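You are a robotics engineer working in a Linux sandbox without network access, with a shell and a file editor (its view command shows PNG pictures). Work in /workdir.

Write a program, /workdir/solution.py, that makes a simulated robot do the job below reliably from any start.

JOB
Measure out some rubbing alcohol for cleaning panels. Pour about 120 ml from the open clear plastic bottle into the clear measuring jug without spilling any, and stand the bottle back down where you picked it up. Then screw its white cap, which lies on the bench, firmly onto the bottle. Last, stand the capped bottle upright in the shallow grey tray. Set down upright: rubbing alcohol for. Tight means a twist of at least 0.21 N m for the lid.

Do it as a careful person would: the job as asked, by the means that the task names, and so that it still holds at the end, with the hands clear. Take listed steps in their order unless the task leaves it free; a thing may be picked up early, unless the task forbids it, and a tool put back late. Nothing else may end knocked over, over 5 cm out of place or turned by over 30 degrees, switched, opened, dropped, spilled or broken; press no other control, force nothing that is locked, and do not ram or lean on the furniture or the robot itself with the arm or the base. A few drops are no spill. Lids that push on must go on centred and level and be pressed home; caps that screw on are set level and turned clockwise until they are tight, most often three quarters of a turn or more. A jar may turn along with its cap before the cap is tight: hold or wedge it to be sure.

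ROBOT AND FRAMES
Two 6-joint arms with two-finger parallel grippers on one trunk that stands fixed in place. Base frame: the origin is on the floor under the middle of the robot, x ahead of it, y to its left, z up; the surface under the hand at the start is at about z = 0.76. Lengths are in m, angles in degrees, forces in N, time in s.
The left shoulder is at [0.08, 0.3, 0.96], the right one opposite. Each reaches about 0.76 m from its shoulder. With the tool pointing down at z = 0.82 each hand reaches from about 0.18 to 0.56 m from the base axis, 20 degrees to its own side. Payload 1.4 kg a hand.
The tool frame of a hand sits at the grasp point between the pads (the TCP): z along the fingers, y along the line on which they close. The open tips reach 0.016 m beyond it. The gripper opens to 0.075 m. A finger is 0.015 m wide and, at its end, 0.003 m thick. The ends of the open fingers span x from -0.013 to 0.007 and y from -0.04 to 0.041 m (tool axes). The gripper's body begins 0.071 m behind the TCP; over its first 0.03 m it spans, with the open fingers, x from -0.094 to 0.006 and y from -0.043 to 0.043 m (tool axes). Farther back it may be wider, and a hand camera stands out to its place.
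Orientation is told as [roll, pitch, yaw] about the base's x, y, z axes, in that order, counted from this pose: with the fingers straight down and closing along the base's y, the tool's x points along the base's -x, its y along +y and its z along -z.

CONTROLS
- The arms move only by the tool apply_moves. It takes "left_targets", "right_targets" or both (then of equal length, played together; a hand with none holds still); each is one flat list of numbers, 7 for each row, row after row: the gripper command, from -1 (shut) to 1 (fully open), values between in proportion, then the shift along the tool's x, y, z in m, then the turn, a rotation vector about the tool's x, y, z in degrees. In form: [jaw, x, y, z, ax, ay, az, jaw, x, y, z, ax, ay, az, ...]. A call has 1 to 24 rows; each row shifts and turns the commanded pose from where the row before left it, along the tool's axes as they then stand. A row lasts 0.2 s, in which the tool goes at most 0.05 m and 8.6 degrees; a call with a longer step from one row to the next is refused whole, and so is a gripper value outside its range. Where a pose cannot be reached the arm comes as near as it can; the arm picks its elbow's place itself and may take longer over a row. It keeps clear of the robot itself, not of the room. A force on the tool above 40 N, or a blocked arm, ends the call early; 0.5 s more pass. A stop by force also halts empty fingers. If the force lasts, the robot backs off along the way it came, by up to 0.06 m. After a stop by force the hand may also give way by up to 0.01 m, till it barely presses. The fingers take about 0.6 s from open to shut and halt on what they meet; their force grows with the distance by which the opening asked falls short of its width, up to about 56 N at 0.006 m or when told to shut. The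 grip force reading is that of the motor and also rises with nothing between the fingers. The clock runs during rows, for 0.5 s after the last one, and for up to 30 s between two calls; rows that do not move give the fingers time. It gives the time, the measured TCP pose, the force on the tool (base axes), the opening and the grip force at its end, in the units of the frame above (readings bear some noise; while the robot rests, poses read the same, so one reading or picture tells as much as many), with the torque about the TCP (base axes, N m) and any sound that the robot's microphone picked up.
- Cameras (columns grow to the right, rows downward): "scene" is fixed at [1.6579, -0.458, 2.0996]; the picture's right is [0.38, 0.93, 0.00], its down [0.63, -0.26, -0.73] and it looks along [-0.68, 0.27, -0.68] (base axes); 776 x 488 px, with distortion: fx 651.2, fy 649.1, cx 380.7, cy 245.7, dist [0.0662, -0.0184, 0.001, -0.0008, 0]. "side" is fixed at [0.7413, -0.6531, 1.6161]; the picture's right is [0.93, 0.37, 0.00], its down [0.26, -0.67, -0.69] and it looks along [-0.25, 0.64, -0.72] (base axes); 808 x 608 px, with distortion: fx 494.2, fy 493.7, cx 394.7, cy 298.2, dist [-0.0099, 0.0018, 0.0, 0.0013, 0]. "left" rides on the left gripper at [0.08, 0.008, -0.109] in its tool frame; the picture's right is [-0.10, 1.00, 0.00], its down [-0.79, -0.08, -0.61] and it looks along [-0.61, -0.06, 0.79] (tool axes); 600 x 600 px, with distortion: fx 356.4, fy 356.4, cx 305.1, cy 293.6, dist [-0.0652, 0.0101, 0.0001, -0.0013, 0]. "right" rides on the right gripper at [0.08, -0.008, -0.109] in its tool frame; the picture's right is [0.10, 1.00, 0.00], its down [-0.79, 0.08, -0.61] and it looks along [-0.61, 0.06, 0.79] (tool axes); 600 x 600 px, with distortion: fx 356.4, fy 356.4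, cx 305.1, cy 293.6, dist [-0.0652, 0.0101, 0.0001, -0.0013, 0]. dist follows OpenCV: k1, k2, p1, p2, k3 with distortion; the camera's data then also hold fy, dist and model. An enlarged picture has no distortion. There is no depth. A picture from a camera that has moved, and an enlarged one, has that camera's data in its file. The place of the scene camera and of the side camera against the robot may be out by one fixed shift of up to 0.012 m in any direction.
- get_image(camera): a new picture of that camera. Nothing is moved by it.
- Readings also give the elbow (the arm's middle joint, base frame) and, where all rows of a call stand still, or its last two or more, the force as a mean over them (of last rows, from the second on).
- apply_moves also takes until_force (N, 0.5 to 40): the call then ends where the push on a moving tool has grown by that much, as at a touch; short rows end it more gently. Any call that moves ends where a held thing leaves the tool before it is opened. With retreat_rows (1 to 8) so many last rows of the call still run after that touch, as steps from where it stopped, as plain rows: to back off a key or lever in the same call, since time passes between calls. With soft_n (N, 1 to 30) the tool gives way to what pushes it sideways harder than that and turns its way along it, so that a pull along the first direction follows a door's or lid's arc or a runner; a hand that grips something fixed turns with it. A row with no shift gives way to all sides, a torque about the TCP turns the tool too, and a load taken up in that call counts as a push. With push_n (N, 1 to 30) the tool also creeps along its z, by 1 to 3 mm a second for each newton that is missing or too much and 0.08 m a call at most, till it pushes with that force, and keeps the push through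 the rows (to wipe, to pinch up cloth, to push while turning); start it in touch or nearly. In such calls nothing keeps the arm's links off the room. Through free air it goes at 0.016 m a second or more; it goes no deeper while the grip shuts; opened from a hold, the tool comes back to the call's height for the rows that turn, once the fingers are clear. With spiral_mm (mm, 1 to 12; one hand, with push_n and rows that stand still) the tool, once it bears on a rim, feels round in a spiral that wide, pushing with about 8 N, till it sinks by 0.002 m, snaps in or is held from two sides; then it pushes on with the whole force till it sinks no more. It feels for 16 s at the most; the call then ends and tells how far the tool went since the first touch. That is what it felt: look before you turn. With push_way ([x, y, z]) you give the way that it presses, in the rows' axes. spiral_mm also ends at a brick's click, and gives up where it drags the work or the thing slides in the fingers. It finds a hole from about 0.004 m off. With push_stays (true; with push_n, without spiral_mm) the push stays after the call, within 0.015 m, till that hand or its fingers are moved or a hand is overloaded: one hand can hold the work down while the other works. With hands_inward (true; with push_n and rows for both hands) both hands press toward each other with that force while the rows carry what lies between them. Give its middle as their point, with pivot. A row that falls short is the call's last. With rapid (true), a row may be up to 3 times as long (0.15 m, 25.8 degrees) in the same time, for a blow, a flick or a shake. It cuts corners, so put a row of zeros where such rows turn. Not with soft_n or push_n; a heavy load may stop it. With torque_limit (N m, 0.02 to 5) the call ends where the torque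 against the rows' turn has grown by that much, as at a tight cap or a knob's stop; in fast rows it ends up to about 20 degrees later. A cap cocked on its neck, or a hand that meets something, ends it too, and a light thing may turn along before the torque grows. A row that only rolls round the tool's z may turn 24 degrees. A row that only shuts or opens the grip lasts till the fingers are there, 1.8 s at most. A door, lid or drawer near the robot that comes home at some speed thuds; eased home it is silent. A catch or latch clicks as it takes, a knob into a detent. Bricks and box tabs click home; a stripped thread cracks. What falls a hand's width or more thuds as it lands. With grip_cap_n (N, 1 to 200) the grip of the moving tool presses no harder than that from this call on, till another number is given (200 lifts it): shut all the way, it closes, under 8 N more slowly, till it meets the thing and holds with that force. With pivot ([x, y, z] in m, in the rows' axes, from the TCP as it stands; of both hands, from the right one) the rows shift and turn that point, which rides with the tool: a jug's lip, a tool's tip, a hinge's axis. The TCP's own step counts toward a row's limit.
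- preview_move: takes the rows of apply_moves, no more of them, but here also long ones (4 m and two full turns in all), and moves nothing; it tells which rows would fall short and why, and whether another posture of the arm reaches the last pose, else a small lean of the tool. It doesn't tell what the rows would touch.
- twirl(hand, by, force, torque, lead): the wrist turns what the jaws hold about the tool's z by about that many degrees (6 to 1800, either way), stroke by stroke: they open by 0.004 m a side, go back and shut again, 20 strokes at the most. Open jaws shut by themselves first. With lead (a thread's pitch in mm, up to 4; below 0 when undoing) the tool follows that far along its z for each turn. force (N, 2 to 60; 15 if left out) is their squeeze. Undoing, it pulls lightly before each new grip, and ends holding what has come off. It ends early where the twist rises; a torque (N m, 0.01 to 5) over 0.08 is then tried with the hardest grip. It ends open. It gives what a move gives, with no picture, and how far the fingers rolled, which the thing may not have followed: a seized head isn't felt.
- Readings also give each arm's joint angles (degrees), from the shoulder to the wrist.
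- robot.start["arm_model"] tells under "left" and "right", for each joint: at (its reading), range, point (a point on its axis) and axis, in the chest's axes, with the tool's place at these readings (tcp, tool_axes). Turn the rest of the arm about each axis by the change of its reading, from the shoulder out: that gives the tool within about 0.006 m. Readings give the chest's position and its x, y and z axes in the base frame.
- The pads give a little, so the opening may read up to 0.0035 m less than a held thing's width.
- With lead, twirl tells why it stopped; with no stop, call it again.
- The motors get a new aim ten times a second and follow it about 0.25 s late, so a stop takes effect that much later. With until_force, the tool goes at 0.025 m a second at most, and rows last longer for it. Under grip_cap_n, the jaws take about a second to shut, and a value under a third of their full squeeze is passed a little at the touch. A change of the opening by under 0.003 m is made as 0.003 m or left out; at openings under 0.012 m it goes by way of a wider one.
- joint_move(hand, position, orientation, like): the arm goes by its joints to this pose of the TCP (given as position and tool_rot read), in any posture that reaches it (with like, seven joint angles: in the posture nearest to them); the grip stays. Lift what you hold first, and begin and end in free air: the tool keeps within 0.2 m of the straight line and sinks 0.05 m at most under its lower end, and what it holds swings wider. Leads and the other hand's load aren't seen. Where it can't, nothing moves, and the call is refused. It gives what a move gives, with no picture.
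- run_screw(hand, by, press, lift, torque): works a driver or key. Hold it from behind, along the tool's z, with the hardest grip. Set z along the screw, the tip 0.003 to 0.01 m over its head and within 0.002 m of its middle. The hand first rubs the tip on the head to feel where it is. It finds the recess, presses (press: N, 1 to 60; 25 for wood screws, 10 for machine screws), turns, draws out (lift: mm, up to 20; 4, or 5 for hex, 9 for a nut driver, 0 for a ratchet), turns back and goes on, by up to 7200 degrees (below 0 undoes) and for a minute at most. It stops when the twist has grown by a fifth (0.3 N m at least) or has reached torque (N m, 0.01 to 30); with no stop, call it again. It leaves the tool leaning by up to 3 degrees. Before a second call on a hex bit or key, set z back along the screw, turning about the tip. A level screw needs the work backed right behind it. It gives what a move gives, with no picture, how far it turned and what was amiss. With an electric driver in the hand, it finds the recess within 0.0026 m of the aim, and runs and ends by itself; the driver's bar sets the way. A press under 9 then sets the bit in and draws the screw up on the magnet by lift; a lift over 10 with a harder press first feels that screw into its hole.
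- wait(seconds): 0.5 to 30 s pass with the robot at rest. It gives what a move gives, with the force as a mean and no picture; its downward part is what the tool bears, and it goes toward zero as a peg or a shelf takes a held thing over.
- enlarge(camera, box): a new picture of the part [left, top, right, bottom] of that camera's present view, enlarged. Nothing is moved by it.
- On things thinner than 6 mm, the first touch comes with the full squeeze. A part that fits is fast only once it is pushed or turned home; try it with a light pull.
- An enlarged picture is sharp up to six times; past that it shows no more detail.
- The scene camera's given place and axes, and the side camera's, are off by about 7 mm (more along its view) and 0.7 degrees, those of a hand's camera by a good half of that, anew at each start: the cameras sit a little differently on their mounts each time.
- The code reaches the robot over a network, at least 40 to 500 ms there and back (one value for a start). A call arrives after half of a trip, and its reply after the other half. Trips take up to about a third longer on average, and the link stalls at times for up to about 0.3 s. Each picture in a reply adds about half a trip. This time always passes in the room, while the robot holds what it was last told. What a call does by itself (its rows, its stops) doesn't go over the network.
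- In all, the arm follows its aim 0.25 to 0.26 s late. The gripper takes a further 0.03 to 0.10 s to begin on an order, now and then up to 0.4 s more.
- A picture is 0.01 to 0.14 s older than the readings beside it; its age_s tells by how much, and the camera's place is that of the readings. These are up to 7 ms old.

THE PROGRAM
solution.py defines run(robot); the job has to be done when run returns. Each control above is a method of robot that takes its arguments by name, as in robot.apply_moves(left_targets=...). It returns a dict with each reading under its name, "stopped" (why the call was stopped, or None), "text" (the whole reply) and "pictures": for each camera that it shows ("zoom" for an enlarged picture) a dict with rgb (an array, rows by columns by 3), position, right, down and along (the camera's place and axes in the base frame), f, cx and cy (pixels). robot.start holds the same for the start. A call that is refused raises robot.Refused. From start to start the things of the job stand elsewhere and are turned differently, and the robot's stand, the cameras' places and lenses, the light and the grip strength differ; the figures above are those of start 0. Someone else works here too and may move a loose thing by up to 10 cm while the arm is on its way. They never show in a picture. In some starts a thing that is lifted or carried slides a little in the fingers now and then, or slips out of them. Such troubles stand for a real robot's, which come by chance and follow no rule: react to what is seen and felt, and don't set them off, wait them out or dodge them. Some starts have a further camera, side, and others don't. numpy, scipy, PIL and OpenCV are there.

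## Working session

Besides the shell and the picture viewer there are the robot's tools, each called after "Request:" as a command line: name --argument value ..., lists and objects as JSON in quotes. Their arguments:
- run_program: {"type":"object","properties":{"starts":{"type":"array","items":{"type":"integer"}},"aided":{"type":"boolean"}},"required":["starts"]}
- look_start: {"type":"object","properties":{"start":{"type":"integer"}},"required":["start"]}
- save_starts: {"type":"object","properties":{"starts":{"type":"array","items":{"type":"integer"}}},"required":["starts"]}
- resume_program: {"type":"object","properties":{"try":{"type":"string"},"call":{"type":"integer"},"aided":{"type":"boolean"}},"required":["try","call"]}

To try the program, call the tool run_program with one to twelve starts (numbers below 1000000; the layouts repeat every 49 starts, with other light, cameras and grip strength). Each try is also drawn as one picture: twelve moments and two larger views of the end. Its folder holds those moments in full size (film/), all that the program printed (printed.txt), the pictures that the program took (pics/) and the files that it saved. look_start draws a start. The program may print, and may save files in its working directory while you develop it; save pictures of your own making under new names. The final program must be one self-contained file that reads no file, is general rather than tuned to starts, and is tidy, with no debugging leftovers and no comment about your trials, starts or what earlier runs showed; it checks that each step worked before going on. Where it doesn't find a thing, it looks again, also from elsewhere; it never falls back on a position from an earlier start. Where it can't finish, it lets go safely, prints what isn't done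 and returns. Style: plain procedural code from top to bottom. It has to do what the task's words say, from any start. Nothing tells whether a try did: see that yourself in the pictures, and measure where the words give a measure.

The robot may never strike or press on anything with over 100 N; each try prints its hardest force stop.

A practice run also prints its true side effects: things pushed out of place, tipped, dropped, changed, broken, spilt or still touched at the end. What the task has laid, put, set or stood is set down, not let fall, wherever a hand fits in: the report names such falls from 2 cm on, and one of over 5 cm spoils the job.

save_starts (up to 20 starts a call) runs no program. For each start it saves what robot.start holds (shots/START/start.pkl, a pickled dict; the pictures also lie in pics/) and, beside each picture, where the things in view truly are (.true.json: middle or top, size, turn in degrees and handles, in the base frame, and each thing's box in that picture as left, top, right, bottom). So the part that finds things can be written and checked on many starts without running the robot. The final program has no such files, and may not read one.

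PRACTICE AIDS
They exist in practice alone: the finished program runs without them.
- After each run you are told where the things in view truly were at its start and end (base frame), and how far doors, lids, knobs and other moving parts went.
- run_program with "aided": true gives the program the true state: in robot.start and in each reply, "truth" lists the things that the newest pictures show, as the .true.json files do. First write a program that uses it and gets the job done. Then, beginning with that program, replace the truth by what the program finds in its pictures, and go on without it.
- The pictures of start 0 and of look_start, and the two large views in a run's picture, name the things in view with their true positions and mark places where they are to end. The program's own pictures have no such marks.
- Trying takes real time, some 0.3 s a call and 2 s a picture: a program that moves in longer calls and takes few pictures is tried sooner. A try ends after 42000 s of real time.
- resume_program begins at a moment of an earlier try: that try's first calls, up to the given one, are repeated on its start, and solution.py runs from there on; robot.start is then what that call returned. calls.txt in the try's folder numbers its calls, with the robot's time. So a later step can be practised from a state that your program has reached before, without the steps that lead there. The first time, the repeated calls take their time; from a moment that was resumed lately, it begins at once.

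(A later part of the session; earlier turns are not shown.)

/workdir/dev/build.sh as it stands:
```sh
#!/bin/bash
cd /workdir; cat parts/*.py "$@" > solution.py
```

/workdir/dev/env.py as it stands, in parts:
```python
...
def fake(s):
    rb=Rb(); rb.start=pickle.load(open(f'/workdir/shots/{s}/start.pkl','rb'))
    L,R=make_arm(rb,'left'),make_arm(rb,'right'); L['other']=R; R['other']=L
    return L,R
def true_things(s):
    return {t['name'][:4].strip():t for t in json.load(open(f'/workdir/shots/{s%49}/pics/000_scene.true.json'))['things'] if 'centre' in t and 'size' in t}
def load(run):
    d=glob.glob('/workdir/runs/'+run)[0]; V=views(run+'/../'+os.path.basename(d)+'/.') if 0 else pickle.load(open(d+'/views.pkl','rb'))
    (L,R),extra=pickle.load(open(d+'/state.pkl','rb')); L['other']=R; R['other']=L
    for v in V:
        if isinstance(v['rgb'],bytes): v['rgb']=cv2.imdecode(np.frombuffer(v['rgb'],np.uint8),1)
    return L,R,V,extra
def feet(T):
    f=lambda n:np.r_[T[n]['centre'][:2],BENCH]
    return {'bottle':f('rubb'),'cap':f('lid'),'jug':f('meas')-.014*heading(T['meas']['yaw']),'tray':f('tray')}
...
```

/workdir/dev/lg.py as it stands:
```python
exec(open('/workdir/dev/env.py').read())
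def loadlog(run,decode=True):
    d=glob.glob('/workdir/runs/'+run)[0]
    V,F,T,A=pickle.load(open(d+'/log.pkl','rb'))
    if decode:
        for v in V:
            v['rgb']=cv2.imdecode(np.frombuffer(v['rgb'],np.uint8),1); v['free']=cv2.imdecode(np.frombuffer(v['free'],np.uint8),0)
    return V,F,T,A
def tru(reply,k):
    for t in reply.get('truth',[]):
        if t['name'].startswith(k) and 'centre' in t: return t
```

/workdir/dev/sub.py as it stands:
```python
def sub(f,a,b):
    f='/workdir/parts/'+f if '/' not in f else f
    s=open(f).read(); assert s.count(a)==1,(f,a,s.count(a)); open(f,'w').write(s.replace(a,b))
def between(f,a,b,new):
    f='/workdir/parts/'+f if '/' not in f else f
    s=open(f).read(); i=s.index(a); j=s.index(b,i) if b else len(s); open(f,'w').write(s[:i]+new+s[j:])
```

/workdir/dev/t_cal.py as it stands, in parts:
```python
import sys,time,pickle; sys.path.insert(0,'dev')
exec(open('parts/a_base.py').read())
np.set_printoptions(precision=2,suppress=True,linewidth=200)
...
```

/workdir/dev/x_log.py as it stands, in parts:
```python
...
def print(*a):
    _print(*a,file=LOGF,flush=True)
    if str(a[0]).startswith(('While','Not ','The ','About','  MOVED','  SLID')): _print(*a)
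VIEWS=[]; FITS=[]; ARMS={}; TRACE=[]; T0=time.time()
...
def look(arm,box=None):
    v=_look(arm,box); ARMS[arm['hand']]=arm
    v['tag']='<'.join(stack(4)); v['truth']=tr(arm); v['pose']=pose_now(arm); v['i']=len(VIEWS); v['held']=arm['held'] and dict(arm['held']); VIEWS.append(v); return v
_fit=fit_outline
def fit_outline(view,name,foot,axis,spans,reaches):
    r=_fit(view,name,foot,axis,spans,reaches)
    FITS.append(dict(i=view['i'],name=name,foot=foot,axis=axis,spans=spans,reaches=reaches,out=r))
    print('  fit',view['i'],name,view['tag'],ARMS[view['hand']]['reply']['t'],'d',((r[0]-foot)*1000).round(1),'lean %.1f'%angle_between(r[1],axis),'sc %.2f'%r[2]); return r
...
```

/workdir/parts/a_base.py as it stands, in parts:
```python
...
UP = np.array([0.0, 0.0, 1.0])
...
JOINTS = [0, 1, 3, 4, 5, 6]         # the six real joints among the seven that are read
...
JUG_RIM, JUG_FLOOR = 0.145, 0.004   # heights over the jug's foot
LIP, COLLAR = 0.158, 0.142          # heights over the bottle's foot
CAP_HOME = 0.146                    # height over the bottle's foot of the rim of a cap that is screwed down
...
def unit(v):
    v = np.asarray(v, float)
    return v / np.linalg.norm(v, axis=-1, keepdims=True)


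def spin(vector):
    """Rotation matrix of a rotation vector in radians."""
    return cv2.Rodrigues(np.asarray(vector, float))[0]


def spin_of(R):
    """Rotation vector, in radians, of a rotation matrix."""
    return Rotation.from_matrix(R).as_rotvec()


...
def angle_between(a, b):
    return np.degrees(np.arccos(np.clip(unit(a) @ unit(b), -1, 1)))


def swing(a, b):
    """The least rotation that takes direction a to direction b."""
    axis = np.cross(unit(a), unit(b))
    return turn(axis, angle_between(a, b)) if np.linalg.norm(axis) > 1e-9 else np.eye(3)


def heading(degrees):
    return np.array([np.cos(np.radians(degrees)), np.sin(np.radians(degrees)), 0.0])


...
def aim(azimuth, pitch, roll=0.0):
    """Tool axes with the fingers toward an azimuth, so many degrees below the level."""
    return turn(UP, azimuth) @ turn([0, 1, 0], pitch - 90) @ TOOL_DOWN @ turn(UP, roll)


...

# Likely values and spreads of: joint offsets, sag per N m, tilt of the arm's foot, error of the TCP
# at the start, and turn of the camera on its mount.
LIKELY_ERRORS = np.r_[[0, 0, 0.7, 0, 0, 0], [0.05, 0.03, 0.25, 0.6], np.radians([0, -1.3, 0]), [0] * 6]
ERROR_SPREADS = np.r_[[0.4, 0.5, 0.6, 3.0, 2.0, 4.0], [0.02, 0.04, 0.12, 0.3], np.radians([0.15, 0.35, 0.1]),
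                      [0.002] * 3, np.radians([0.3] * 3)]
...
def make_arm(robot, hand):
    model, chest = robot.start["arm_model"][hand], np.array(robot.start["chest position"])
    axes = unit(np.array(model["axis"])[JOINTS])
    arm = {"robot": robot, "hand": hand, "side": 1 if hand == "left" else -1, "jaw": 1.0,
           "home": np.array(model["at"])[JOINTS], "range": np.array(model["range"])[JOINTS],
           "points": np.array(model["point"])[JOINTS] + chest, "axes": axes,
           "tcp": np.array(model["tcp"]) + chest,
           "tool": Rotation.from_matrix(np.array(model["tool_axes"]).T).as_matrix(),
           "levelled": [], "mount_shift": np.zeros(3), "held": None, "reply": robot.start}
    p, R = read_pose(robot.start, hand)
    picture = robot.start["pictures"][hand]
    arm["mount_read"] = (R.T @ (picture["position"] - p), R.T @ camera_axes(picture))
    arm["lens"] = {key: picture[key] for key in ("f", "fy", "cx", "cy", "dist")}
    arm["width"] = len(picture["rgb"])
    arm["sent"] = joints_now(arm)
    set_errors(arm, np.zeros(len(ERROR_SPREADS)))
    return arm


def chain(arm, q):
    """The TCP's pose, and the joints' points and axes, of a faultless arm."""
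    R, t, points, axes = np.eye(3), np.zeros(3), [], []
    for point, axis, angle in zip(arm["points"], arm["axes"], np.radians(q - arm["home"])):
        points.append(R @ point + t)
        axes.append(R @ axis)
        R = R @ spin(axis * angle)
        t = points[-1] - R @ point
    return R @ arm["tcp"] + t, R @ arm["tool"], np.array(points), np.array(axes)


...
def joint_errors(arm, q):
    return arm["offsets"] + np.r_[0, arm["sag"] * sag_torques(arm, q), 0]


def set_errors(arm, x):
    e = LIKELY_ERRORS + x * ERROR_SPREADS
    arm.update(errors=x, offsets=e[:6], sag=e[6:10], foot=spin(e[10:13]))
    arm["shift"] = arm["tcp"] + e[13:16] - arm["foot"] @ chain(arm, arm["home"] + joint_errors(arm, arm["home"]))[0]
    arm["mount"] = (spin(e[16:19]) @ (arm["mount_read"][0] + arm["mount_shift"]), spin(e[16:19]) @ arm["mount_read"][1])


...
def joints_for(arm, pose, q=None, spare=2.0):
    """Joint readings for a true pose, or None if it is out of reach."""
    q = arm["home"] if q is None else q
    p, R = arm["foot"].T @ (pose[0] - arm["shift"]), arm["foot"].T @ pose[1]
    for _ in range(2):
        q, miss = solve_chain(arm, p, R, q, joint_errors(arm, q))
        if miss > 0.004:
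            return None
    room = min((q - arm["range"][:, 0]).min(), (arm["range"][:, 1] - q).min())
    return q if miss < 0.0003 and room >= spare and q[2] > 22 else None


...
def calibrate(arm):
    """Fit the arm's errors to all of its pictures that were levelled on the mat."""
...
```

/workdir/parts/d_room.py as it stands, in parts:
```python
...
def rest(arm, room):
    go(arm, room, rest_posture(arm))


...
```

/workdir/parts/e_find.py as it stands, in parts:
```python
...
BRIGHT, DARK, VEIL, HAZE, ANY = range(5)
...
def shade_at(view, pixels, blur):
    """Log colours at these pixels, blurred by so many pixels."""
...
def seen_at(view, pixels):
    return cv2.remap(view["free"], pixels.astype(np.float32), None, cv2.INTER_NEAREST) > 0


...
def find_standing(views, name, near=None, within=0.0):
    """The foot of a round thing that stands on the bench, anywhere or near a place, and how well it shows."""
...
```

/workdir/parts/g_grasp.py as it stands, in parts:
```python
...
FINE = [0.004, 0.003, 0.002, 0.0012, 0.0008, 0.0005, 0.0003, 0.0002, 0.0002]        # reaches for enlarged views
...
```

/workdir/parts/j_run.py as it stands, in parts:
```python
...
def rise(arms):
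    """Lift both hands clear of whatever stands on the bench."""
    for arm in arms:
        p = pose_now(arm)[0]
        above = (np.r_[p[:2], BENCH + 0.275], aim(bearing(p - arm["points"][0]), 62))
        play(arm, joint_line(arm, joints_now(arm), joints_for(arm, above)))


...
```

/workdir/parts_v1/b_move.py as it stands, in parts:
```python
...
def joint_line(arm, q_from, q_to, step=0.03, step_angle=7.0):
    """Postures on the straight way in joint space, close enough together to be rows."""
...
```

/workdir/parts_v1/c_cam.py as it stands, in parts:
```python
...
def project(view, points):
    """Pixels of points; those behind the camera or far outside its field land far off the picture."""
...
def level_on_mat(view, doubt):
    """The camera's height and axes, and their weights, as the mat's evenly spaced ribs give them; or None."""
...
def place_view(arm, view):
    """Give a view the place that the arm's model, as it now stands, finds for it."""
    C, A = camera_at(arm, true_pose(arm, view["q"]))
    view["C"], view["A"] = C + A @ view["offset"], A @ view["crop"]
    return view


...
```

```bash
cd /workdir && cat > /tmp/a.py <<'E'
exec(open('/workdir/dev/env.py').read())
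NOM=np.array([0,26.3,92,61.5,89.6,0.])
def set_errors(arm, x):
    e = LIKELY_ERRORS + x * ERROR_SPREADS
    arm.update(errors=x, offsets=e[:6], sag=e[6:10], foot=spin(e[10:13]))
    q=NOM if MODE else arm['home']
    arm["shift"] = chain(arm,q)[0] + e[13:16] - arm["foot"] @ chain(arm, q + joint_errors(arm, q))[0]
    arm["mount"] = (spin(e[16:19]) @ (arm["mount_read"][0] + arm["mount_shift"]), spin(e[16:19]) @ arm["mount_read"][1])
def run(L,R,views,ft):
    for arm in (L,R):
        arm['errors']=arm['errors']*0; calibrate(arm)
        own=[place_view(arm,v) for v in views if v['hand']==arm['hand']]
        o=[]
        for n in ('bottle','cap','jug'):
            f,sc=find_standing(own,n,ft[n],.02); o.append('%s %.2f'%(((f-ft[n])[:2]*1000).round(),sc))
        print('  ',MODE,arm['hand'],arm['home'][[0,2]].round(),'|x| %.1f'%np.linalg.norm(arm['errors']),o,(arm['shift']+(arm['foot']-np.eye(3))@arm['points'][1]).round(3))
for s in (19,22,1):
    L,R,V,extra=load(f'013_start{s}'); print(s)
    ft=feet(true_things(s)); V=[v for v in V if v['tag'].startswith(('cal','peek'))]
    for MODE in (0,1): run(L,R,V,ft)
views=pickle.load(open('v/sv117.pkl','rb')); L,R=fake(117); ft=feet(true_things(117))
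for v in views:
    arm=L if v['hand']=='left' else R; arm['levelled'].append((v['q'],*level_on_mat(v,2.)))
L['mount_shift']=np.array([-0.0022,-0.0019,-0.0028]);R['mount_shift']=np.array([ 0.0047,-0.0005,-0.0059])
for MODE in (0,1): run(L,R,views,ft)
E
python3 /tmp/a.py
```

```text
19
   0 left [ 0. 93.] |x| 1.4 ['[1. 1.] 0.24', '[2. 0.] 0.41', '[ 0. -1.] 0.36'] [0.003 0.003 0.001]
   0 right [-59.  96.] |x| 1.0 ['[-2. -8.] 0.39', '[-2. -8.] 0.58', '[-6. -5.] 0.38'] [ 0.004 -0.009  0.001]
   1 left [ 0. 93.] |x| 1.4 ['[1. 1.] 0.24', '[2. 0.] 0.41', '[ 0. -1.] 0.36'] [0.003 0.003 0.001]
   1 right [-59.  96.] |x| 0.9 ['[3. 1.] 0.35', '[ 3. -0.] 0.56', '[-1.  3.] 0.36'] [ 0.007 -0.    -0.002]
22
   0 left [ 0. 51.] |x| 1.4 ['[-0.  1.] 0.41', '[1. 1.] 0.54', '[4. 0.] 0.33'] [ 0.002 -0.006 -0.001]
   0 right [-0. 93.] |x| 1.4 ['[ 0. -1.] 0.41', '[ 2. -0.] 0.52', '[-1.  2.] 0.37'] [ 0.01   0.007 -0.003]
   1 left [ 0. 51.] |x| 1.5 ['[1. 1.] 0.41', '[2. 0.] 0.54', '[5. 1.] 0.34'] [ 0.003 -0.006 -0.001]
   1 right [-0. 93.] |x| 1.4 ['[ 0. -1.] 0.41', '[2. 0.] 0.52', '[-1.  2.] 0.37'] [ 0.01   0.007 -0.003]
1
   0 left [ 0. 93.] |x| 2.3 ['[0. 1.] 0.40', '[ 1. -0.] 0.51', '[3. 0.] 0.35'] [ 0.005  0.004 -0.002]
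   0 right [-0. 93.] |x| 1.0 ['[-1.  0.] 0.44', '[0. 0.] 0.61', '[4. 3.] 0.31'] [ 0.001 -0.001 -0.001]
   1 left [ 0. 93.] |x| 2.3 ['[0. 1.] 0.40', '[ 1. -0.] 0.51', '[3. 0.] 0.35'] [ 0.005  0.004 -0.002]
   1 right [-0. 93.] |x| 1.0 ['[-0.  0.] 0.44', '[0. 0.] 0.61', '[4. 3.] 0.31'] [ 0.001 -0.001 -0.001]
   0 left [-0. 93.] |x| 1.5 ['[1. 4.] 0.15', '[-0. -0.] 0.42', '[-1. -1.] 0.38'] [ 0.003  0.004 -0.001]
   0 right [-59.  96.] |x| 1.1 ['[ -4. -10.] 0.42', '[-5. -9.] 0.59', '[-8. -7.] 0.39'] [ 0.004 -0.01   0.   ]
   1 left [-0. 93.] |x| 1.5 ['[1. 3.] 0.15', '[ 0. -0.] 0.42', '[-1. -1.] 0.38'] [ 0.003  0.004 -0.001]
   1 right [-59.  96.] |x| 0.7 ['[ 0. -0.] 0.42', '[ 1. -0.] 0.59', '[-3.  1.] 0.38'] [ 0.008 -0.001 -0.003]
```

```bash
cd /workdir && cat > /tmp/e.py <<'E'
exec(open('/workdir/dev/sub.py').read())
sub('a_base.py','''# Likely values and spreads of: joint offsets, sag per N m, tilt of the arm's foot, error of the TCP
# at the start, and turn of the camera on its mount.''','''# The posture with the hand hanging before the shoulder. In it the TCP lies where it is read.
HOME = np.array([0.0, 26.3, 92.0, 61.5, 89.6, 0.0])
# Likely values and spreads of: joint offsets, sag per N m, tilt of the arm's foot, error of the TCP
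# in that posture, and turn of the camera on its mount.''')
sub('a_base.py','"home": np.array(model["at"])','"at": np.array(model["at"])')
sub('a_base.py','np.radians(q - arm["home"])','np.radians(q - arm["at"])')
sub('a_base.py','''arm["tcp"] + e[13:16] - arm["foot"] @ chain(arm, arm["home"] + joint_errors(arm, arm["home"]))[0]''','''chain(arm, HOME)[0] + e[13:16] - arm["foot"] @ chain(arm, HOME + joint_errors(arm, HOME))[0]''')
sub('a_base.py','q = arm["home"] if q is None else q','q = HOME if q is None else q')
sub('a_base.py','LIP, COLLAR = 0.158, 0.142          # heights over the bottle\'s foot','LIP = 0.158                         # height of the bottle')
sub('/workdir/dev/lg.py','    if decode:',"    for a in A.values(): a.setdefault('at',a.get('home'))\n    if decode:")
sub('/workdir/dev/env.py',"L['other']=R; R['other']=L\n    for v in V:","L['other']=R; R['other']=L\n    for a in (L,R): a.setdefault('at',a.get('home'))\n    for v in V:")
sub('/workdir/dev/x_log.py',"VIEWS.append(v); return v","VIEWS.append(v)\n    for o in VIEWS[:-15]: o.pop('shades',0)\n    return v")
E
python3 /tmp/e.py; grep -n "home\b\|COLLAR" parts/*.py | grep -v "job\[" ; ls runs/*/log.pkl
cat > dev/t_near.py <<'E'
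exec(open('/workdir/dev/lg.py').read())
def nearset(name,runs=None):
    out=[]
    for f in sorted(glob.glob('/workdir/runs/*/log.pkl')):
        run=f.split('/')[-2]
        if runs and not run.startswith(runs): continue
        V,F,T,A=loadlog(run,False)
        for ft in F:
            v=V[ft['i']]
            if ft['name']==name and v['truth'].get('rub' if 'bottle' in name or name=='neck' else 'lid'):
                if isinstance(v['rgb'],bytes):
                    v['rgb']=cv2.imdecode(np.frombuffer(v['rgb'],np.uint8),1); v['free']=cv2.imdecode(np.frombuffer(v['free'],np.uint8),0)
                out.append((run,ft,v))
    return out
E
python3 - <<'E'
exec(open('/workdir/dev/t_near.py').read())
S=nearset('near bottle'); print(len(S))
from collections import Counter
print(Counter(r for r,_,_ in S))
E
```

```text
parts/h_pour.py:126:    job.setdefault("home", arm["held"]["stood"])
runs/004_start0/log.pkl
runs/005_start0/log.pkl
runs/005_start3/log.pkl
runs/015_start0/log.pkl
runs/015_start1/log.pkl
runs/015_start22/log.pkl
runs/017_start0/log.pkl
runs/017_start1/log.pkl
runs/017_start22/log.pkl
runs/018_start0/log.pkl
runs/018_start1/log.pkl
runs/019_start109/log.pkl
runs/019_start113/log.pkl
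runs/019_start116/log.pklTraceback (most recent call last):
  File "<stdin>", line 2, in <module>
  File "<string>", line 7, in nearset
  File "<string>", line 4, in loadlog
ValueError: too many values to unpack (expected 4)
```

```bash
cd /workdir && cat > /tmp/a.py <<'E'
exec(open('/workdir/dev/t_near.py').read())
cv2.setNumThreads(1)
S=[s for s in nearset('near bottle',('017','018','019')) if 'see_standing' in s[2]['tag']]
print(len(S))
old=edge_votes
def mk(c,w):
    def ev(view, points, tangents, kinds, reach):
        inward = reach * unit(np.cross(view["C"] - points, tangents))
        inner, outer = project(view, points + inward), project(view, points - inward)
        seen = seen_at(view, inner) & seen_at(view, outer)
        blur = 0.22 * np.median(np.linalg.norm(inner[seen] - outer[seen], axis=1))
        mid,half=(inner+outer)/2,(inner-outer)[...,::-1]*[.5,-.5]
        a=np.linalg.norm(shade_at(view,inner,blur)-shade_at(view,outer,blur),axis=-1)
        b=np.linalg.norm(shade_at(view,mid+half,blur)-shade_at(view,mid-half,blur),axis=-1)
        return (a-w*b)/(a+w*b+c)*seen,seen
    return ev
RE=[0.006, 0.004, 0.003, 0.002, 0.0015, 0.001, 0.0007, 0.0005, 0.0005]
rng=np.random.default_rng(0)
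for nm,ev in (('old',old),('.05,1.5',mk(.05,1.5)),('.1,1.5',mk(.1,1.5))):
    edge_votes=ev; R=[]
    for run,ft,v in S:
        t=np.r_[v['truth']['rub']['centre'][:2],ft['foot'][2]]
        if v['truth']['rub']['tilt']>3: continue
        f,_,sc=fit_outline(v,'near bottle',ft['foot'],UP,ft['spans'],RE)
        d=unit((t-v['C'])*[1,1,0]); side=np.cross(UP,d)
        dec=[fit_outline(v,'near bottle',t+o,UP,[.012,.012,.003,0,0],RE)[2] for o in (side*.06,-side*.09,d*.07+side*.03)]
        R.append([sc,max(dec),(f-t)@side*1000,(f-t)@d*1000]); v.pop('shades',0)
    R=np.array(R); print(nm,'true min',np.sort(R[:,0])[:6].round(2),'med %.2f'%np.median(R[:,0]),'decoy',np.sort(R[:,1])[-6:].round(2),'side',np.sort(abs(R[:,2]))[-3:].round(1),'depth',np.sort(abs(R[:,3]))[-4:].round(1),flush=True)
E
time python3 /tmp/a.py
```

```text
29
old true min [0.09 0.09 0.23 0.24 0.24 0.26] med 0.31 decoy [0.2  0.2  0.21 0.22 0.24 0.24] side [2.7 3.6 3.7] depth [5.6 5.7 5.9 9.6]
.05,1.5 true min [0.32 0.36 0.38 0.38 0.38 0.39] med 0.46 decoy [0.16 0.18 0.18 0.18 0.19 0.22] side [2.8 3.1 3.8] depth [3.3 3.4 4.1 5. ]
.1,1.5 true min [0.21 0.28 0.3  0.32 0.36 0.39] med 0.43 decoy [0.14 0.15 0.15 0.17 0.18 0.18] side [2.7 3.1 3.7] depth [4.  4.1 4.7 5.1]
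real	0m53.939s
user	0m53.672s
sys	0m0.185s
```

```bash
cd /workdir && cat > /tmp/a.py <<'E'
exec(open('/workdir/dev/t_near.py').read())
cv2.setNumThreads(1)
S=nearset('near cap',('018','019'))
P=[s for s in S if 'see_cap' in s[2]['tag'] or 'tighten' in s[2]['tag']]
print(len(S),len(P)); 
from collections import Counter
print(Counter((s[0],s[2]['tag']) for s in S))
E
time python3 /tmp/a.py
```

```text
64 37
Counter({('019_start113', 'see_near<see_standing<take_hold<pick_up'): 9, ('019_start116', 'see_cap<tighten<screw_cap'): 7, ('018_start0', 'see_neck<see_cap<tighten<screw_cap'): 6, ('018_start1', 'see_neck<see_cap<tighten<screw_cap'): 6, ('019_start116', 'see_cap<seat_cap<screw_cap'): 6, ('018_start0', 'see_neck<see_cap<seat_cap<screw_cap'): 5, ('018_start1', 'see_neck<see_cap<seat_cap<screw_cap'): 5, ('018_start0', 'see_near<pick_up<screw_cap'): 2, ('018_start1', 'see_near<pick_up<screw_cap'): 2, ('019_start109', 'see_near<see_standing<take_hold<pick_up'): 2, ('019_start109', 'see_cap<seat_cap<screw_cap'): 2, ('019_start116', 'see_near<see_standing<take_hold<pick_up'): 2, ('018_start0', 'see_near<check_held<pick_up<screw_cap'): 1, ('018_start1', 'see_near<check_held<pick_up<screw_cap'): 1, ('019_start109', 'see_near<check_held<pick_up<screw_cap'): 1, ('019_start109', 'see_near<check_held<screw_cap'): 1, ('019_start109', 'see_near<check_held<set_down<regroup'): 1, ('019_start113', 'see_near<check_held<pick_up<screw_cap'): 1, ('019_start113', 'see_near<check_held<set_down<regroup'): 1, ('019_start113', 'see_near<see_standing<let_go<set_down'): 1, ('019_start116', 'see_near<check_held<pick_up<screw_cap'): 1, ('019_start116', 'see_near<check_held<screw_cap'): 1})
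real	0m0.904s
user	0m0.856s
sys	0m0.213s
```

```bash
cd /workdir && cat > dev/t_neck.py <<'E'
exec(open('/workdir/dev/t_near.py').read())
cv2.setNumThreads(1)
def capset(runs):
    out=[]
    for f in sorted(glob.glob('/workdir/runs/*/log.pkl')):
        run=f.split('/')[-2]
        if not run.startswith(runs): continue
        V,F,T,A=loadlog(run,False)
        for k,ft in enumerate(F):
            v=V[ft['i']]
            if ft['name']=='near cap' and 'see_cap' in v['tag'] and 'lid' in v['truth'] and 'rub' in v['truth']:
                nk=[g for g in F if g['i']==ft['i'] and g['name']=='neck']
                if not nk or not isinstance(v['rgb'],bytes): continue
                v['rgb']=cv2.imdecode(np.frombuffer(v['rgb'],np.uint8),1); v['free']=np.ones(v['rgb'].shape[:2],np.uint8)
                out.append((run,ft,nk[-1],v))
    return out
def seecap(ft,nk,v):
    v['free'][:]=1; upright=nk['axis']; T=v['truth']
    rel=np.array(T['lid']['centre'])-T['rub']['centre']; th=rel@upright+.071; on=th<.151
    foot, axis, cs = fit_outline(v, "near cap", ft['foot'], ft['axis'], [0.006, 0.006, 0.006, 0.04, 0.08], FINE)
    rims = np.array([0.0165 * heading(a) + z * UP for a in range(0, 360, 15) for z in (-0.0003, 0.016)])
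    cv2.fillConvexPoly(v["free"], cv2.convexHull(project(v, foot + rims @ swing(UP, axis).T).astype(np.int32)), 0)
    if on: guess, spans = foot - (LIP + CAP_HOME) / 2 * upright, [0.0005, 0.0005, 0.009, 0, 0]
    else: guess, spans = nk['foot'], [0.008, 0.008, 0.005, 0, 0]
    b,_,ns=fit_outline(v, "neck", guess, upright, spans, FINE[2 * on:])
    e=foot+.008*axis-(b+.079*upright)-rel; d=unit((foot-v['C'])*[1,1,0])
    v.pop('shades',0)
    return on,cs,ns,e@np.cross(UP,d)*1000,e@d*1000,e[2]*1000,angle_between(axis,upright)
def report(nm,S):
    R=np.array([seecap(*s[1:]) for s in S])
    for on in (0,1):
        r=R[R[:,0]==on]; print(nm,'on' if on else 'off',len(r),'cap',np.sort(r[:,1])[:3].round(2),'neck',np.sort(r[:,2])[:3].round(2),'mean',r[:,3:].mean(0).round(1),'sd',r[:,3:].std(0).round(1),'max',abs(r[:,3:]).max(0).round(1),flush=True)
    return R
E
cat > /tmp/a.py <<'E'
exec(open('/workdir/dev/t_neck.py').read())
S=capset(('018','019')); old=edge_votes
def mk(c,w,signed):
    def ev(view, points, tangents, kinds, reach):
        inward = reach * unit(np.cross(view["C"] - points, tangents))
        inner, outer = project(view, points + inward), project(view, points - inward)
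        seen = seen_at(view, inner) & seen_at(view, outer)
        if not seen.any(): return np.zeros(seen.shape), seen
        blur = 0.22 * np.median(np.linalg.norm(inner[seen] - outer[seen], axis=1))
        mid,half=(inner+outer)/2,(inner-outer)[...,::-1]*[.5,-.5]
        D=shade_at(view,inner,blur)-shade_at(view,outer,blur); a=np.linalg.norm(D,axis=-1)
        b=np.linalg.norm(shade_at(view,mid+half,blur)-shade_at(view,mid-half,blur),axis=-1)
        e=(a-w*b)/(a+w*b+c)
        if signed:
            s=D.mean(-1)*1.73
            e=np.where(kinds==BRIGHT,s/(a+w*b+c),np.where(kinds==DARK,-s/(a+w*b+c),e))
        return e*seen,seen
    return ev
for nm,ev in (('old',old),('any.05',mk(.05,1.5,0)),('any.15',mk(.15,1.5,0)),('sg.1',mk(.1,1.5,1)),('sg.25',mk(.25,1.5,1))):
    edge_votes=ev; report(nm,S)
E
time python3 /tmp/a.py
```

```text
old off 7 cap [0.37 0.37 0.54] neck [0.23 0.27 0.3 ] mean [-0.4 -1.6  0.4  0.5] sd [0.4 1.  0.8 0.3] max [1.  3.  1.6 1. ]
old on 8 cap [0.45 0.45 0.54] neck [0.14 0.14 0.16] mean [ 0.1  1.  -0.8  0.5] sd [0.6 0.8 0.6 0.2] max [1.2 1.8 1.8 0.8]
any.05 off 7 cap [0.44 0.48 0.49] neck [0.37 0.4  0.45] mean [-0.2 -1.9  1.4  1.4] sd [0.5 0.8 0.6 0.6] max [0.9 3.1 2.4 2.1]
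any.05 on 8 cap [0.27 0.44 0.44] neck [0.36 0.37 0.39] mean [ 0.2  0.8 -0.8  1.8] sd [0.6 0.7 0.7 0.6] max [1.2 1.6 1.7 2.5]
any.15 off 7 cap [0.33 0.44 0.46] neck [0.35 0.37 0.42] mean [-0.5 -1.6  1.2  1.4] sd [0.6 1.4 0.9 0.9] max [1.5 3.8 2.2 3.2]
any.15 on 8 cap [0.36 0.41 0.41] neck [0.25 0.28 0.29] mean [ 0.1  0.8 -0.9  1.7] sd [0.8 0.6 1.  0.6] max [1.5 1.6 2.6 2.8]
sg.1 off 7 cap [0.48 0.52 0.54] neck [0.47 0.51 0.51] mean [-0.2 -1.9  1.2  1.2] sd [0.6 1.9 1.1 0.5] max [1.5 5.1 2.6 1.7]
sg.1 on 8 cap [0.42 0.48 0.49] neck [0.03 0.03 0.04] mean [0.4 1.  7.3 1.3] sd [0.6 0.8 6.  1. ] max [ 1.1  1.8 12.9  3. ]
sg.25 off 7 cap [0.43 0.44 0.44] neck [0.37 0.38 0.41] mean [-0.5 -1.4  1.   1.4] sd [0.5 1.3 0.9 0.6] max [1.4 3.  1.9 2.1]
sg.25 on 8 cap [0.42 0.42 0.43] neck [0.04 0.17 0.18] mean [0.2 0.9 1.  1.2] sd [0.5 0.8 4.6 0.4] max [ 1.2  1.9 13.1  2.2]
real	0m20.509s
user	0m20.050s
sys	0m0.640s
```

```bash
cd /workdir && grep -E "^(see_cap|swivel|seat_cap|tighten|take_hold|back_out|set_jaw)|SLID" runs/019_start116/log.txt | awk '$4>400 || $2>400' | cut -c1-175 | sed 's/R\[/\[/; s/ L\[/ \[/' | head -48
```

```text
set_jaw l t 58.7 (233) 0.075 p [ 0.3744 -0.0001  0.9848] [ 0.461 -0.063  0.839]/0/11 [0.43  0.02  0.768]/0/-90 gap 0.075 0.0
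set_jaw l t 109.0 (682) 0.000 p [ 0.4672 -0.0635  0.8313] [ 0.461 -0.063  0.839]/0/11 [0.43  0.02  0.768]/0/-90 gap 0.0574 23.6
take_hold l t 109.0 (682)  [ 0.461 -0.063  0.839]/0/11 [0.43  0.02  0.768]/0/-90 gap 0.0574 23.6
  SLID 121.1 rub [-2.  2.  2.] ['command', 'play', 'go', 'go_to']
set_jaw l t 250.7 (2355) 0.075 p [ 0.4663 -0.0618  0.8314] [ 0.461 -0.06   0.839]/0/2 [0.43  0.02  0.768]/0/-90 gap 0.075 0.1
back_out l t 253.6 (2359)  [ 0.461 -0.06   0.839]/0/2 [0.43  0.02  0.768]/0/-90 gap 0.075 0.0
set_jaw r t 272.9 (2396) 0.075 p [ 0.3614 -0.1017  0.9835] [ 0.461 -0.06   0.839]/0/2 [0.43  0.02  0.768]/0/-90 gap 0.075 0.0
set_jaw r t 293.1 (2435) 0.000 p [ 0.4658 -0.0636  0.8316] [ 0.461 -0.061  0.839]/1/1 [0.43  0.02  0.768]/0/-90 gap 0.0577 22.8
take_hold r t 293.1 (2435)  [ 0.461 -0.061  0.839]/1/1 [0.43  0.02  0.768]/0/-90 gap 0.0577 22.8
set_jaw r t 315.4 (2499) 0.075 p [ 0.3705 -0.0993  0.8287] [ 0.367 -0.096  0.839]/0/13 [0.43  0.02  0.768]/0/-90 gap 0.0748 0.0
back_out r t 318.2 (2503)  [ 0.367 -0.096  0.839]/0/13 [0.43  0.02  0.768]/0/-90 gap 0.0748 0.1
set_jaw r t 385.2 (2977) 0.055 p [0.3355 0.0288 0.8976] [ 0.367 -0.096  0.839]/0/13 [0.43  0.02  0.768]/0/-90 gap 0.0549 0.0
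set_jaw r t 408.3 (3013) 0.000 p [0.4289 0.0168 0.7768] [ 0.367 -0.096  0.839]/0/13 [0.427 0.019 0.768]/0/-91 gap 0.0305 26.6
take_hold r t 408.3 (3013)  [ 0.367 -0.096  0.839]/0/13 [0.427 0.019 0.768]/0/-91 gap 0.0305 26.6
set_jaw l t 422.6 (3044) 0.075 p [0.3186 0.3588 1.0775] [ 0.367 -0.096  0.839]/0/13 [ 0.365 -0.099  0.961]/0/-94 gap 0.075 0.0
set_jaw l t 444.5 (3094) 0.000 p [ 0.3663 -0.0904  0.847 ] [ 0.368 -0.096  0.839]/0/13 [ 0.365 -0.1    0.961]/0/-94 gap 0.0588 24.2
take_hold l t 444.5 (3094)  [ 0.368 -0.096  0.839]/0/13 [ 0.365 -0.1    0.961]/0/-94 gap 0.0588 24.2
see_cap r t 450.6 (3115) off 1.3 h 175.5 lean 0.4 [ 0.368 -0.097  0.839]/0/13 [ 0.366 -0.095  0.942]/1/-94 gap 0.0305 26.4
see_cap r t 456.7 (3133) off 1.0 h 161.1 lean 0.3 [ 0.368 -0.097  0.839]/0/13 [ 0.367 -0.094  0.928]/1/-94 gap 0.0305 26.6
see_cap r t 462.7 (3150) off 1.7 h 163.2 lean 0.3 [ 0.368 -0.097  0.839]/0/13 [ 0.367 -0.094  0.931]/0/-94 gap 0.0305 26.7
see_cap r t 467.0 (3162) off 2.7 h 161.2 lean 0.1 [ 0.368 -0.097  0.839]/0/13 [ 0.367 -0.095  0.931]/0/-93 gap 0.0305 26.6
see_cap r t 472.7 (3179) off 1.2 h 163.5 lean 0.4 [ 0.368 -0.097  0.839]/0/13 [ 0.367 -0.098  0.932]/0/-94 gap 0.0305 26.3
swivel r t 486.9 (3220) -50 az 63 stop False tq 0.11 -0.01 [ 0.368 -0.097  0.839]/0/14 [ 0.369 -0.097  0.916]/0/-143 gap 0.0305 26.0
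see_cap r t 488.9 (3230) off 0.3 h 147.5 lean 0.6 [ 0.368 -0.097  0.839]/0/14 [ 0.369 -0.097  0.916]/0/-143 gap 0.0305 26.1
seat_cap r t 488.9 (3230)  [ 0.368 -0.097  0.839]/0/14 [ 0.369 -0.097  0.916]/0/-143 gap 0.0305 26.1
set_jaw r t 492.6 (3237) 0.050 p [ 0.3681 -0.0991  0.9244] [ 0.368 -0.097  0.839]/0/14 [ 0.369 -0.097  0.916]/0/-143 gap 0.0504 0.1
swivel r t 495.6 (3245) 50 az 112 stop False tq -0.03 -0.01 [ 0.368 -0.097  0.839]/0/14 [ 0.369 -0.097  0.916]/0/-143 gap 0.0504 0.0
see_cap r t 495.6 (3248) off 0.5 h 147.7 lean 0.9 [ 0.368 -0.097  0.839]/0/14 [ 0.369 -0.097  0.916]/0/-143 gap 0.0504 0.0
set_jaw r t 502.6 (3265) 0.000 p [ 0.371  -0.1027  0.9297] [ 0.368 -0.097  0.839]/0/14 [ 0.368 -0.098  0.916]/0/-143 gap 0.0305 32.8
swivel r t 507.7 (3281) -50 az 63 stop False tq 0.12 -0.05 [ 0.367 -0.098  0.839]/1/14 [ 0.368 -0.099  0.916]/1/167 gap 0.0305 32.3
set_jaw r t 510.9 (3291) 0.050 p [ 0.368  -0.1051  0.9287] [ 0.367 -0.098  0.839]/1/14 [ 0.368 -0.099  0.916]/1/167 gap 0.0496 0.1
swivel r t 514.0 (3299) 50 az 112 stop False tq -0.03 0.03 [ 0.367 -0.098  0.839]/1/14 [ 0.368 -0.099  0.916]/1/167 gap 0.0496 0.1
see_cap r t 514.0 (3303) off 0.5 h 147.2 lean 0.5 [ 0.367 -0.098  0.839]/1/14 [ 0.368 -0.099  0.916]/1/167 gap 0.0496 0.1
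set_jaw r t 519.4 (3316) 0.000 p [ 0.3706 -0.104   0.9303] [ 0.367 -0.098  0.839]/1/14 [ 0.368 -0.099  0.916]/1/167 gap 0.0305 32.1
swivel r t 524.3 (3332) -50 az 63 stop False tq 0.1 -0.02 [ 0.367 -0.098  0.839]/1/14 [ 0.369 -0.099  0.915]/1/117 gap 0.0305 31.8
set_jaw r t 526.6 (3337) 0.050 p [ 0.3672 -0.1034  0.9297] [ 0.367 -0.098  0.839]/1/14 [ 0.369 -0.099  0.915]/1/117 gap 0.0496 0.1
swivel r t 529.6 (3345) 49 az 112 stop False tq -0.04 0.05 [ 0.367 -0.098  0.839]/1/14 [ 0.369 -0.099  0.915]/1/117 gap 0.0496 0.1
see_cap r t 529.6 (3349) off 0.4 h 146.4 lean 0.8 [ 0.367 -0.098  0.839]/1/14 [ 0.369 -0.099  0.915]/1/117 gap 0.0496 0.1
set_jaw r t 535.3 (3362) 0.000 p [ 0.3708 -0.1044  0.9298] [ 0.367 -0.099  0.839]/1/14 [ 0.368 -0.099  0.915]/1/117 gap 0.0305 31.4
swivel r t 540.9 (3378) -50 az 63 stop False tq 0.07 -0.04 [ 0.367 -0.099  0.839]/1/14 [ 0.368 -0.099  0.915]/1/68 gap 0.0305 31.7
set_jaw r t 543.1 (3383) 0.050 p [ 0.3665 -0.1038  0.9279] [ 0.367 -0.099  0.839]/1/14 [ 0.368 -0.099  0.915]/1/68 gap 0.0496 0.0
swivel r t 546.1 (3390) 49 az 111 stop False tq -0.03 -0.01 [ 0.367 -0.099  0.839]/1/14 [ 0.368 -0.099  0.915]/1/68 gap 0.0496 0.1
see_cap r t 546.1 (3393) off 0.2 h 145.3 lean 0.4 [ 0.367 -0.099  0.839]/1/14 [ 0.368 -0.099  0.915]/1/68 gap 0.0496 0.1
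set_jaw r t 551.7 (3404) 0.000 p [ 0.3713 -0.1049  0.9283] [ 0.367 -0.099  0.839]/1/14 [ 0.368 -0.099  0.915]/1/68 gap 0.0305 31.3
swivel r t 556.6 (3418) -50 az 63 stop False tq 0.13 -0.08 [ 0.367 -0.099  0.839]/1/13 [ 0.368 -0.1    0.914]/1/19 gap 0.0305 31.0
set_jaw r t 558.9 (3424) 0.050 p [ 0.3671 -0.1048  0.927 ] [ 0.367 -0.099  0.839]/1/13 [ 0.368 -0.1    0.914]/1/19 gap 0.0504 0.0
swivel r t 562.0 (3431) 49 az 111 stop False tq -0.07 0.02 [ 0.367 -0.099  0.839]/1/13 [ 0.368 -0.1    0.914]/1/19 gap 0.0504 0.0
see_cap r t 562.0 (3435) off 0.5 h 145.5 lean 0.8 [ 0.367 -0.099  0.839]/1/13 [ 0.368 -0.1    0.914]/1/19 gap 0.0504 0.0
```

```bash
cd /workdir && grep -n "" runs/019_start116/log.txt | sed -n '1,5p' | cut -c1-120; awk '/plan_capping l t 622/{f=1} f' runs/019_start116/log.txt | head -12 | cut -c1-200; grep -B8 "plan_capping l t 622" runs/019_start116/log.txt | cut -c1-200; ls runs/019_start116/film
```

```text
1:  find bottle 8 [ 0.4623 -0.0636  0.76  ] err [ 1. -1.] 
2:  find cap 8 [0.4311 0.0197 0.76  ]  
3:  find jug 8 [0.3937 0.1786 0.76  ] err [1. 2.] 
4:  find tray 8 [ 0.417  -0.3044  0.76  ] err [ 2. -0.] 
5:  find bottle 1 [ 0.4611 -0.061   0.76  ] err [0. 2.] moved 3
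plan_capping l t 622.1 (3555) left first False [ 0.3656 -0.1     0.76  ] az 90 R[ 0.362 -0.099  0.839]/0/12 L[ 0.362 -0.099  0.914]/0/-1 gap 0.0748 0.1
  find bottle 1 [ 0.3625 -0.0988  0.76  ] err [0. 0.] moved 5
set_jaw r t 628.8 (3566) 0.075 p [ 0.2659 -0.156   0.9766] R[ 0.362 -0.099  0.839]/0/12 L[ 0.362 -0.099  0.914]/0/-1 gap 0.0745 0.1
  fit 54 near bottle see_near<see_standing<take_hold<pick_up 639.6 d [-3.  -2.9 -0.1] lean 0.0 sc 0.39
  MOVED 657.2 mea [63. 47.  9.] 12 ['command', 'play', 'follow', 'move', 'take_hold']
  STOP 660.3 ['command', 'play', 'follow', 'move'] stopped in row 10 (right hand): the force on the tool passed its limit at 40 N (the readings are from after the stop); the commanded pose is now the 
  MOVED 660.3 mea [10. 34. -2.] 9 ['command', 'play', 'follow', 'move', 'settle']
While screwing the cap on: stopped in row 10 (right hand): the force on the tool passed its limit at 40 N (the readings are from after the stop); the commanded pose is now the measured one.
set_jaw l t 662.3 (3614) 0.075 p [0.3207 0.3615 1.0786] R[ 0.362 -0.099  0.839]/0/12 L[ 0.362 -0.099  0.914]/0/-1 gap 0.0748 0.0
While screwing the cap on: the left hand cannot back out.
set_jaw l t 665.1 (3621) 0.075 p [0.3207 0.3615 1.0786] R[ 0.362 -0.099  0.839]/0/12 L[ 0.362 -0.099  0.914]/0/-1 gap 0.0748 0.0
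While screwing the cap on: the left hand cannot back out.
back_out l t 604.9 (3531)  R[ 0.362 -0.099  0.839]/0/12 L[ 0.362 -0.099  0.914]/0/-1 gap 0.0748 0.0
  fit 52 near bottle see_near<see_standing<let_go<screw_cap 604.9 d [-2.5 14.4 -3.5] lean 0.0 sc 0.09
While screwing the cap on: the bottle does not stand where the hand expects it.
set_jaw l t 608.1 (3537) 0.075 p [ 0.3401 -0.022   0.8781] R[ 0.362 -0.099  0.839]/0/12 L[ 0.362 -0.099  0.914]/0/-1 gap 0.0748 0.0
back_out l t 611.0 (3541)  R[ 0.362 -0.099  0.839]/0/12 L[ 0.362 -0.099  0.914]/0/-1 gap 0.0748 0.1
set_jaw r t 618.2 (3550) 0.075 p [ 0.3233 -0.3608  1.08  ] R[ 0.362 -0.099  0.839]/0/12 L[ 0.362 -0.099  0.914]/0/-1 gap 0.0745 0.2
back_out r t 620.5 (3553)  R[ 0.362 -0.099  0.839]/0/12 L[ 0.362 -0.099  0.914]/0/-1 gap 0.0745 0.0
regroup l t 622.1 (3555)  R[ 0.362 -0.099  0.839]/0/12 L[ 0.362 -0.099  0.914]/0/-1 gap 0.0748 0.1
plan_capping l t 622.1 (3555) left first False [ 0.3656 -0.1     0.76  ] az 90 R[ 0.362 -0.099  0.839]/0/12 L[ 0.362 -0.099  0.914]/0/-1 gap 0.0748 0.1
00_0s.png
01_24s.png
02_51s.png
03_99s.png
04_131s.png
05_182s.png
06_244s.png
07_293s.png
08_408s.png
09_478s.png
10_595s.png
11_676s.png
```

```bash
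cd /workdir && cat > /tmp/a.py <<'E'
exec(open('/workdir/dev/lg.py').read())
V,F,T,A=loadlog('019_start116',False)
for t,h,st,r,sent,poses in T:
    if 626<t<661:
        j=tru(r,'meas'); p,R=poses['right'][0]
        print(t,h[0],st[:4],np.array(r['right_joint angles'])[JOINTS],sent.round(0),p,j and j['centre'])
E
python3 /tmp/a.py | cut -c1-220
```

```text
628.8 r ['command', 'set_jaw', 'take_hold', 'pick_up'] [ 34.9 -24.8 126.8  45.8  88.8   0.4] [ 35. -25. 128.  45.  89.   1.] [ 0.2659 -0.156   0.9766] [0.398, 0.164, 0.832]
631.9 r ['command', 'play', 'go', 'go_to'] [ 53.1 -18.2 160.8 -20.1 121.7  15.6] [ 57.   2. 172. -55. 129.  19.] [ 0.3032 -0.1129  0.8942] [0.398, 0.164, 0.832]
633.4 r ['command', 'play', 'follow', 'move'] [ 53.1 -18.2 160.9 -20.1 121.7  15.6] [ 61.  22. 182. -89. 135.  22.] [ 0.3031 -0.1129  0.8941] [0.398, 0.164, 0.832]
636.0 r ['command', 'play', 'follow', 'move'] [ 52.3 -35.3 164.8 -12.4 123.3  17.4] [  65.   42.  192. -124.  142.   25.] [ 0.2923 -0.1382  0.9242] [0.398, 0.164, 0.832]
639.6 r ['command', 'play', 'follow', 'move'] [ 54.  -40.7 163.2  -4.3 125.1  17.2] [  70.   80.  198. -165.  147.   26.] [ 0.2838 -0.1449  0.9348] [0.398, 0.164, 0.832]
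644.4 r ['command', 'play', 'follow', 'move'] [ 60.4 -29.  155.6  -6.5 131.3  20.8] [  74.  122.  207. -215.  150.   28.] [ 0.289  -0.1044  0.9491] [0.398, 0.164, 0.832]
648.4 r ['command', 'play', 'follow', 'move'] [ 64.2  -2.5 146.  -22.4 134.6  23.2] [  71.  152.  223. -263.  147.   26.] [ 0.3122 -0.0293  0.919 ] [0.398, 0.164, 0.832]
652.7 r ['command', 'play', 'follow', 'move'] [ 62.6  27.6 126.2 -31.9 133.6  22.3] [  64.  155.  249. -295.  141.   22.] [0.3641 0.054  0.8544] [0.398, 0.164, 0.832]
657.2 r ['command', 'play', 'follow', 'move'] [ 50.   53.9  93.2 -33.9 121.   10.2] [  46.  146.  282. -326.  125.   11.] [0.5091 0.1069 0.8111] [0.461, 0.211, 0.841]
660.3 r ['command', 'play', 'follow', 'move'] [ 49.7  63.8  70.1  -9.5 121.1   7.2] [ 50.  64.  70.  -9. 121.   7.] [0.5314 0.1251 0.786 ] [0.471, 0.245, 0.839]
```

```bash
cd /workdir
cat > dev/x10.py <<'E'

import pickle
def run(robot):
    arms=[make_arm(robot,'left'),make_arm(robot,'right')]; arms[0]['other'],arms[1]['other']=arms[1],arms[0]
    rise(arms); rest(arms[0],{}); rest(arms[1],{})
    rng=np.random.default_rng(0); out=[]
    for k in range(700):
        arm=arms[k%2]
        while True:
            a=-arm['side']*rng.uniform(-25,55); r=rng.choice([rng.uniform(.2,.42),rng.uniform(.2,.75)])
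            p=arm['points'][0]*[1,1,0]+r*heading(a)+rng.uniform(.78,1.05)*UP
            R=aim(a+rng.uniform(-70,70),rng.uniform(10,65),rng.choice([0,0,rng.uniform(-80,80)]))
            q=joints_for(arm,(p,R))
            if q is not None and p[0]>.2: break
        p0,R0=chain(arm,arm['sent'])[:2]; p1,R1=chain(arm,q)[:2]; rows=[]
        way=joint_line(arm,arm['sent'],q,.1,20)
        for w in way:
            p1,R1=chain(arm,w)[:2]; rows+=[1,*(R0.T@(p1-p0)),*np.degrees(spin_of(R0.T@R1))]; p0,R0=p1,R1
        try: t=robot.preview_move(**{arm['hand']+'_targets':[float(v) for v in rows]})['text']
        except robot.Refused as e: t='REFUSED '+str(e)
        out.append((arm['hand'],q,p,R,len(way),t))
    pickle.dump(out,open('prev.pkl','wb'))
E
dev/build.sh dev/x10.py
```

```text
(no output)
```

Request:
run_program --starts '[0]'

```text
start 0: the program ran to its end; ended at 221 s after 704 calls; force stops 0; side effects: none; picture: runs/021_start0/film.png
truly, at the start (base frame, m): rubbing alcohol bottle middle [0.474, 0.085, 0.839], turned -140.0 degrees; measuring jug middle [0.569, 0.324, 0.832], turned -126.0 degrees; tray for finished work top [0.5, -0.27, 0.764], turned -90.0 degrees; tray for finished work middle [0.5, -0.27, 0.777], turned -90.0 degrees; lid middle [0.48, -0.03, 0.768], turned -90.0 degrees; press plug middle [0.715, -0.25, 0.814], turned -180.0 degrees
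truly, at the end (base frame, m): rubbing alcohol bottle middle [0.474, 0.085, 0.839], turned -140.0 degrees; measuring jug middle [0.569, 0.324, 0.832], turned -126.0 degrees; tray for finished work top [0.5, -0.27, 0.764], turned -90.0 degrees; tray for finished work middle [0.5, -0.27, 0.777], turned -90.0 degrees
```

```bash
cd /workdir; cat > /tmp/a.py <<'E'
import pickle,re,numpy as np
from collections import Counter
O=pickle.load(open('runs/021_start0/prev.pkl','rb'))
c=Counter(re.sub(r'[-\d.]+','#',o[5])[:330] for o in O)
for k,n in c.most_common(6): print(n,k)
E
python3 /tmp/a.py
```

```text
674 every row is in reach
12 left hand would fall short: row # (row #: the arm would meet the robot's body; short by # m and # degrees; no clear posture reaches the last pose from here; it does with the tool turned by [#, #, #] degrees about the base axes)
10 right hand would fall short: row # (row #: the arm would meet the robot's body; short by # m and # degrees; no clear posture reaches the last pose from here; it does with the tool turned by [#, #, #] degrees about the base axes)
1 left hand would fall short: row # (row #: the arm would meet the robot's body; short by # m and # degrees; no clear posture reaches the last pose from here)
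1 left hand would fall short: row # (row #: the arm would meet the robot's body; short by # m and # degrees; another posture of the arm reaches the last pose)
1 left hand would fall short: row #, # (row #: the arm would meet the robot's body; short by # m and # degrees; another posture of the arm reaches the last pose)
```

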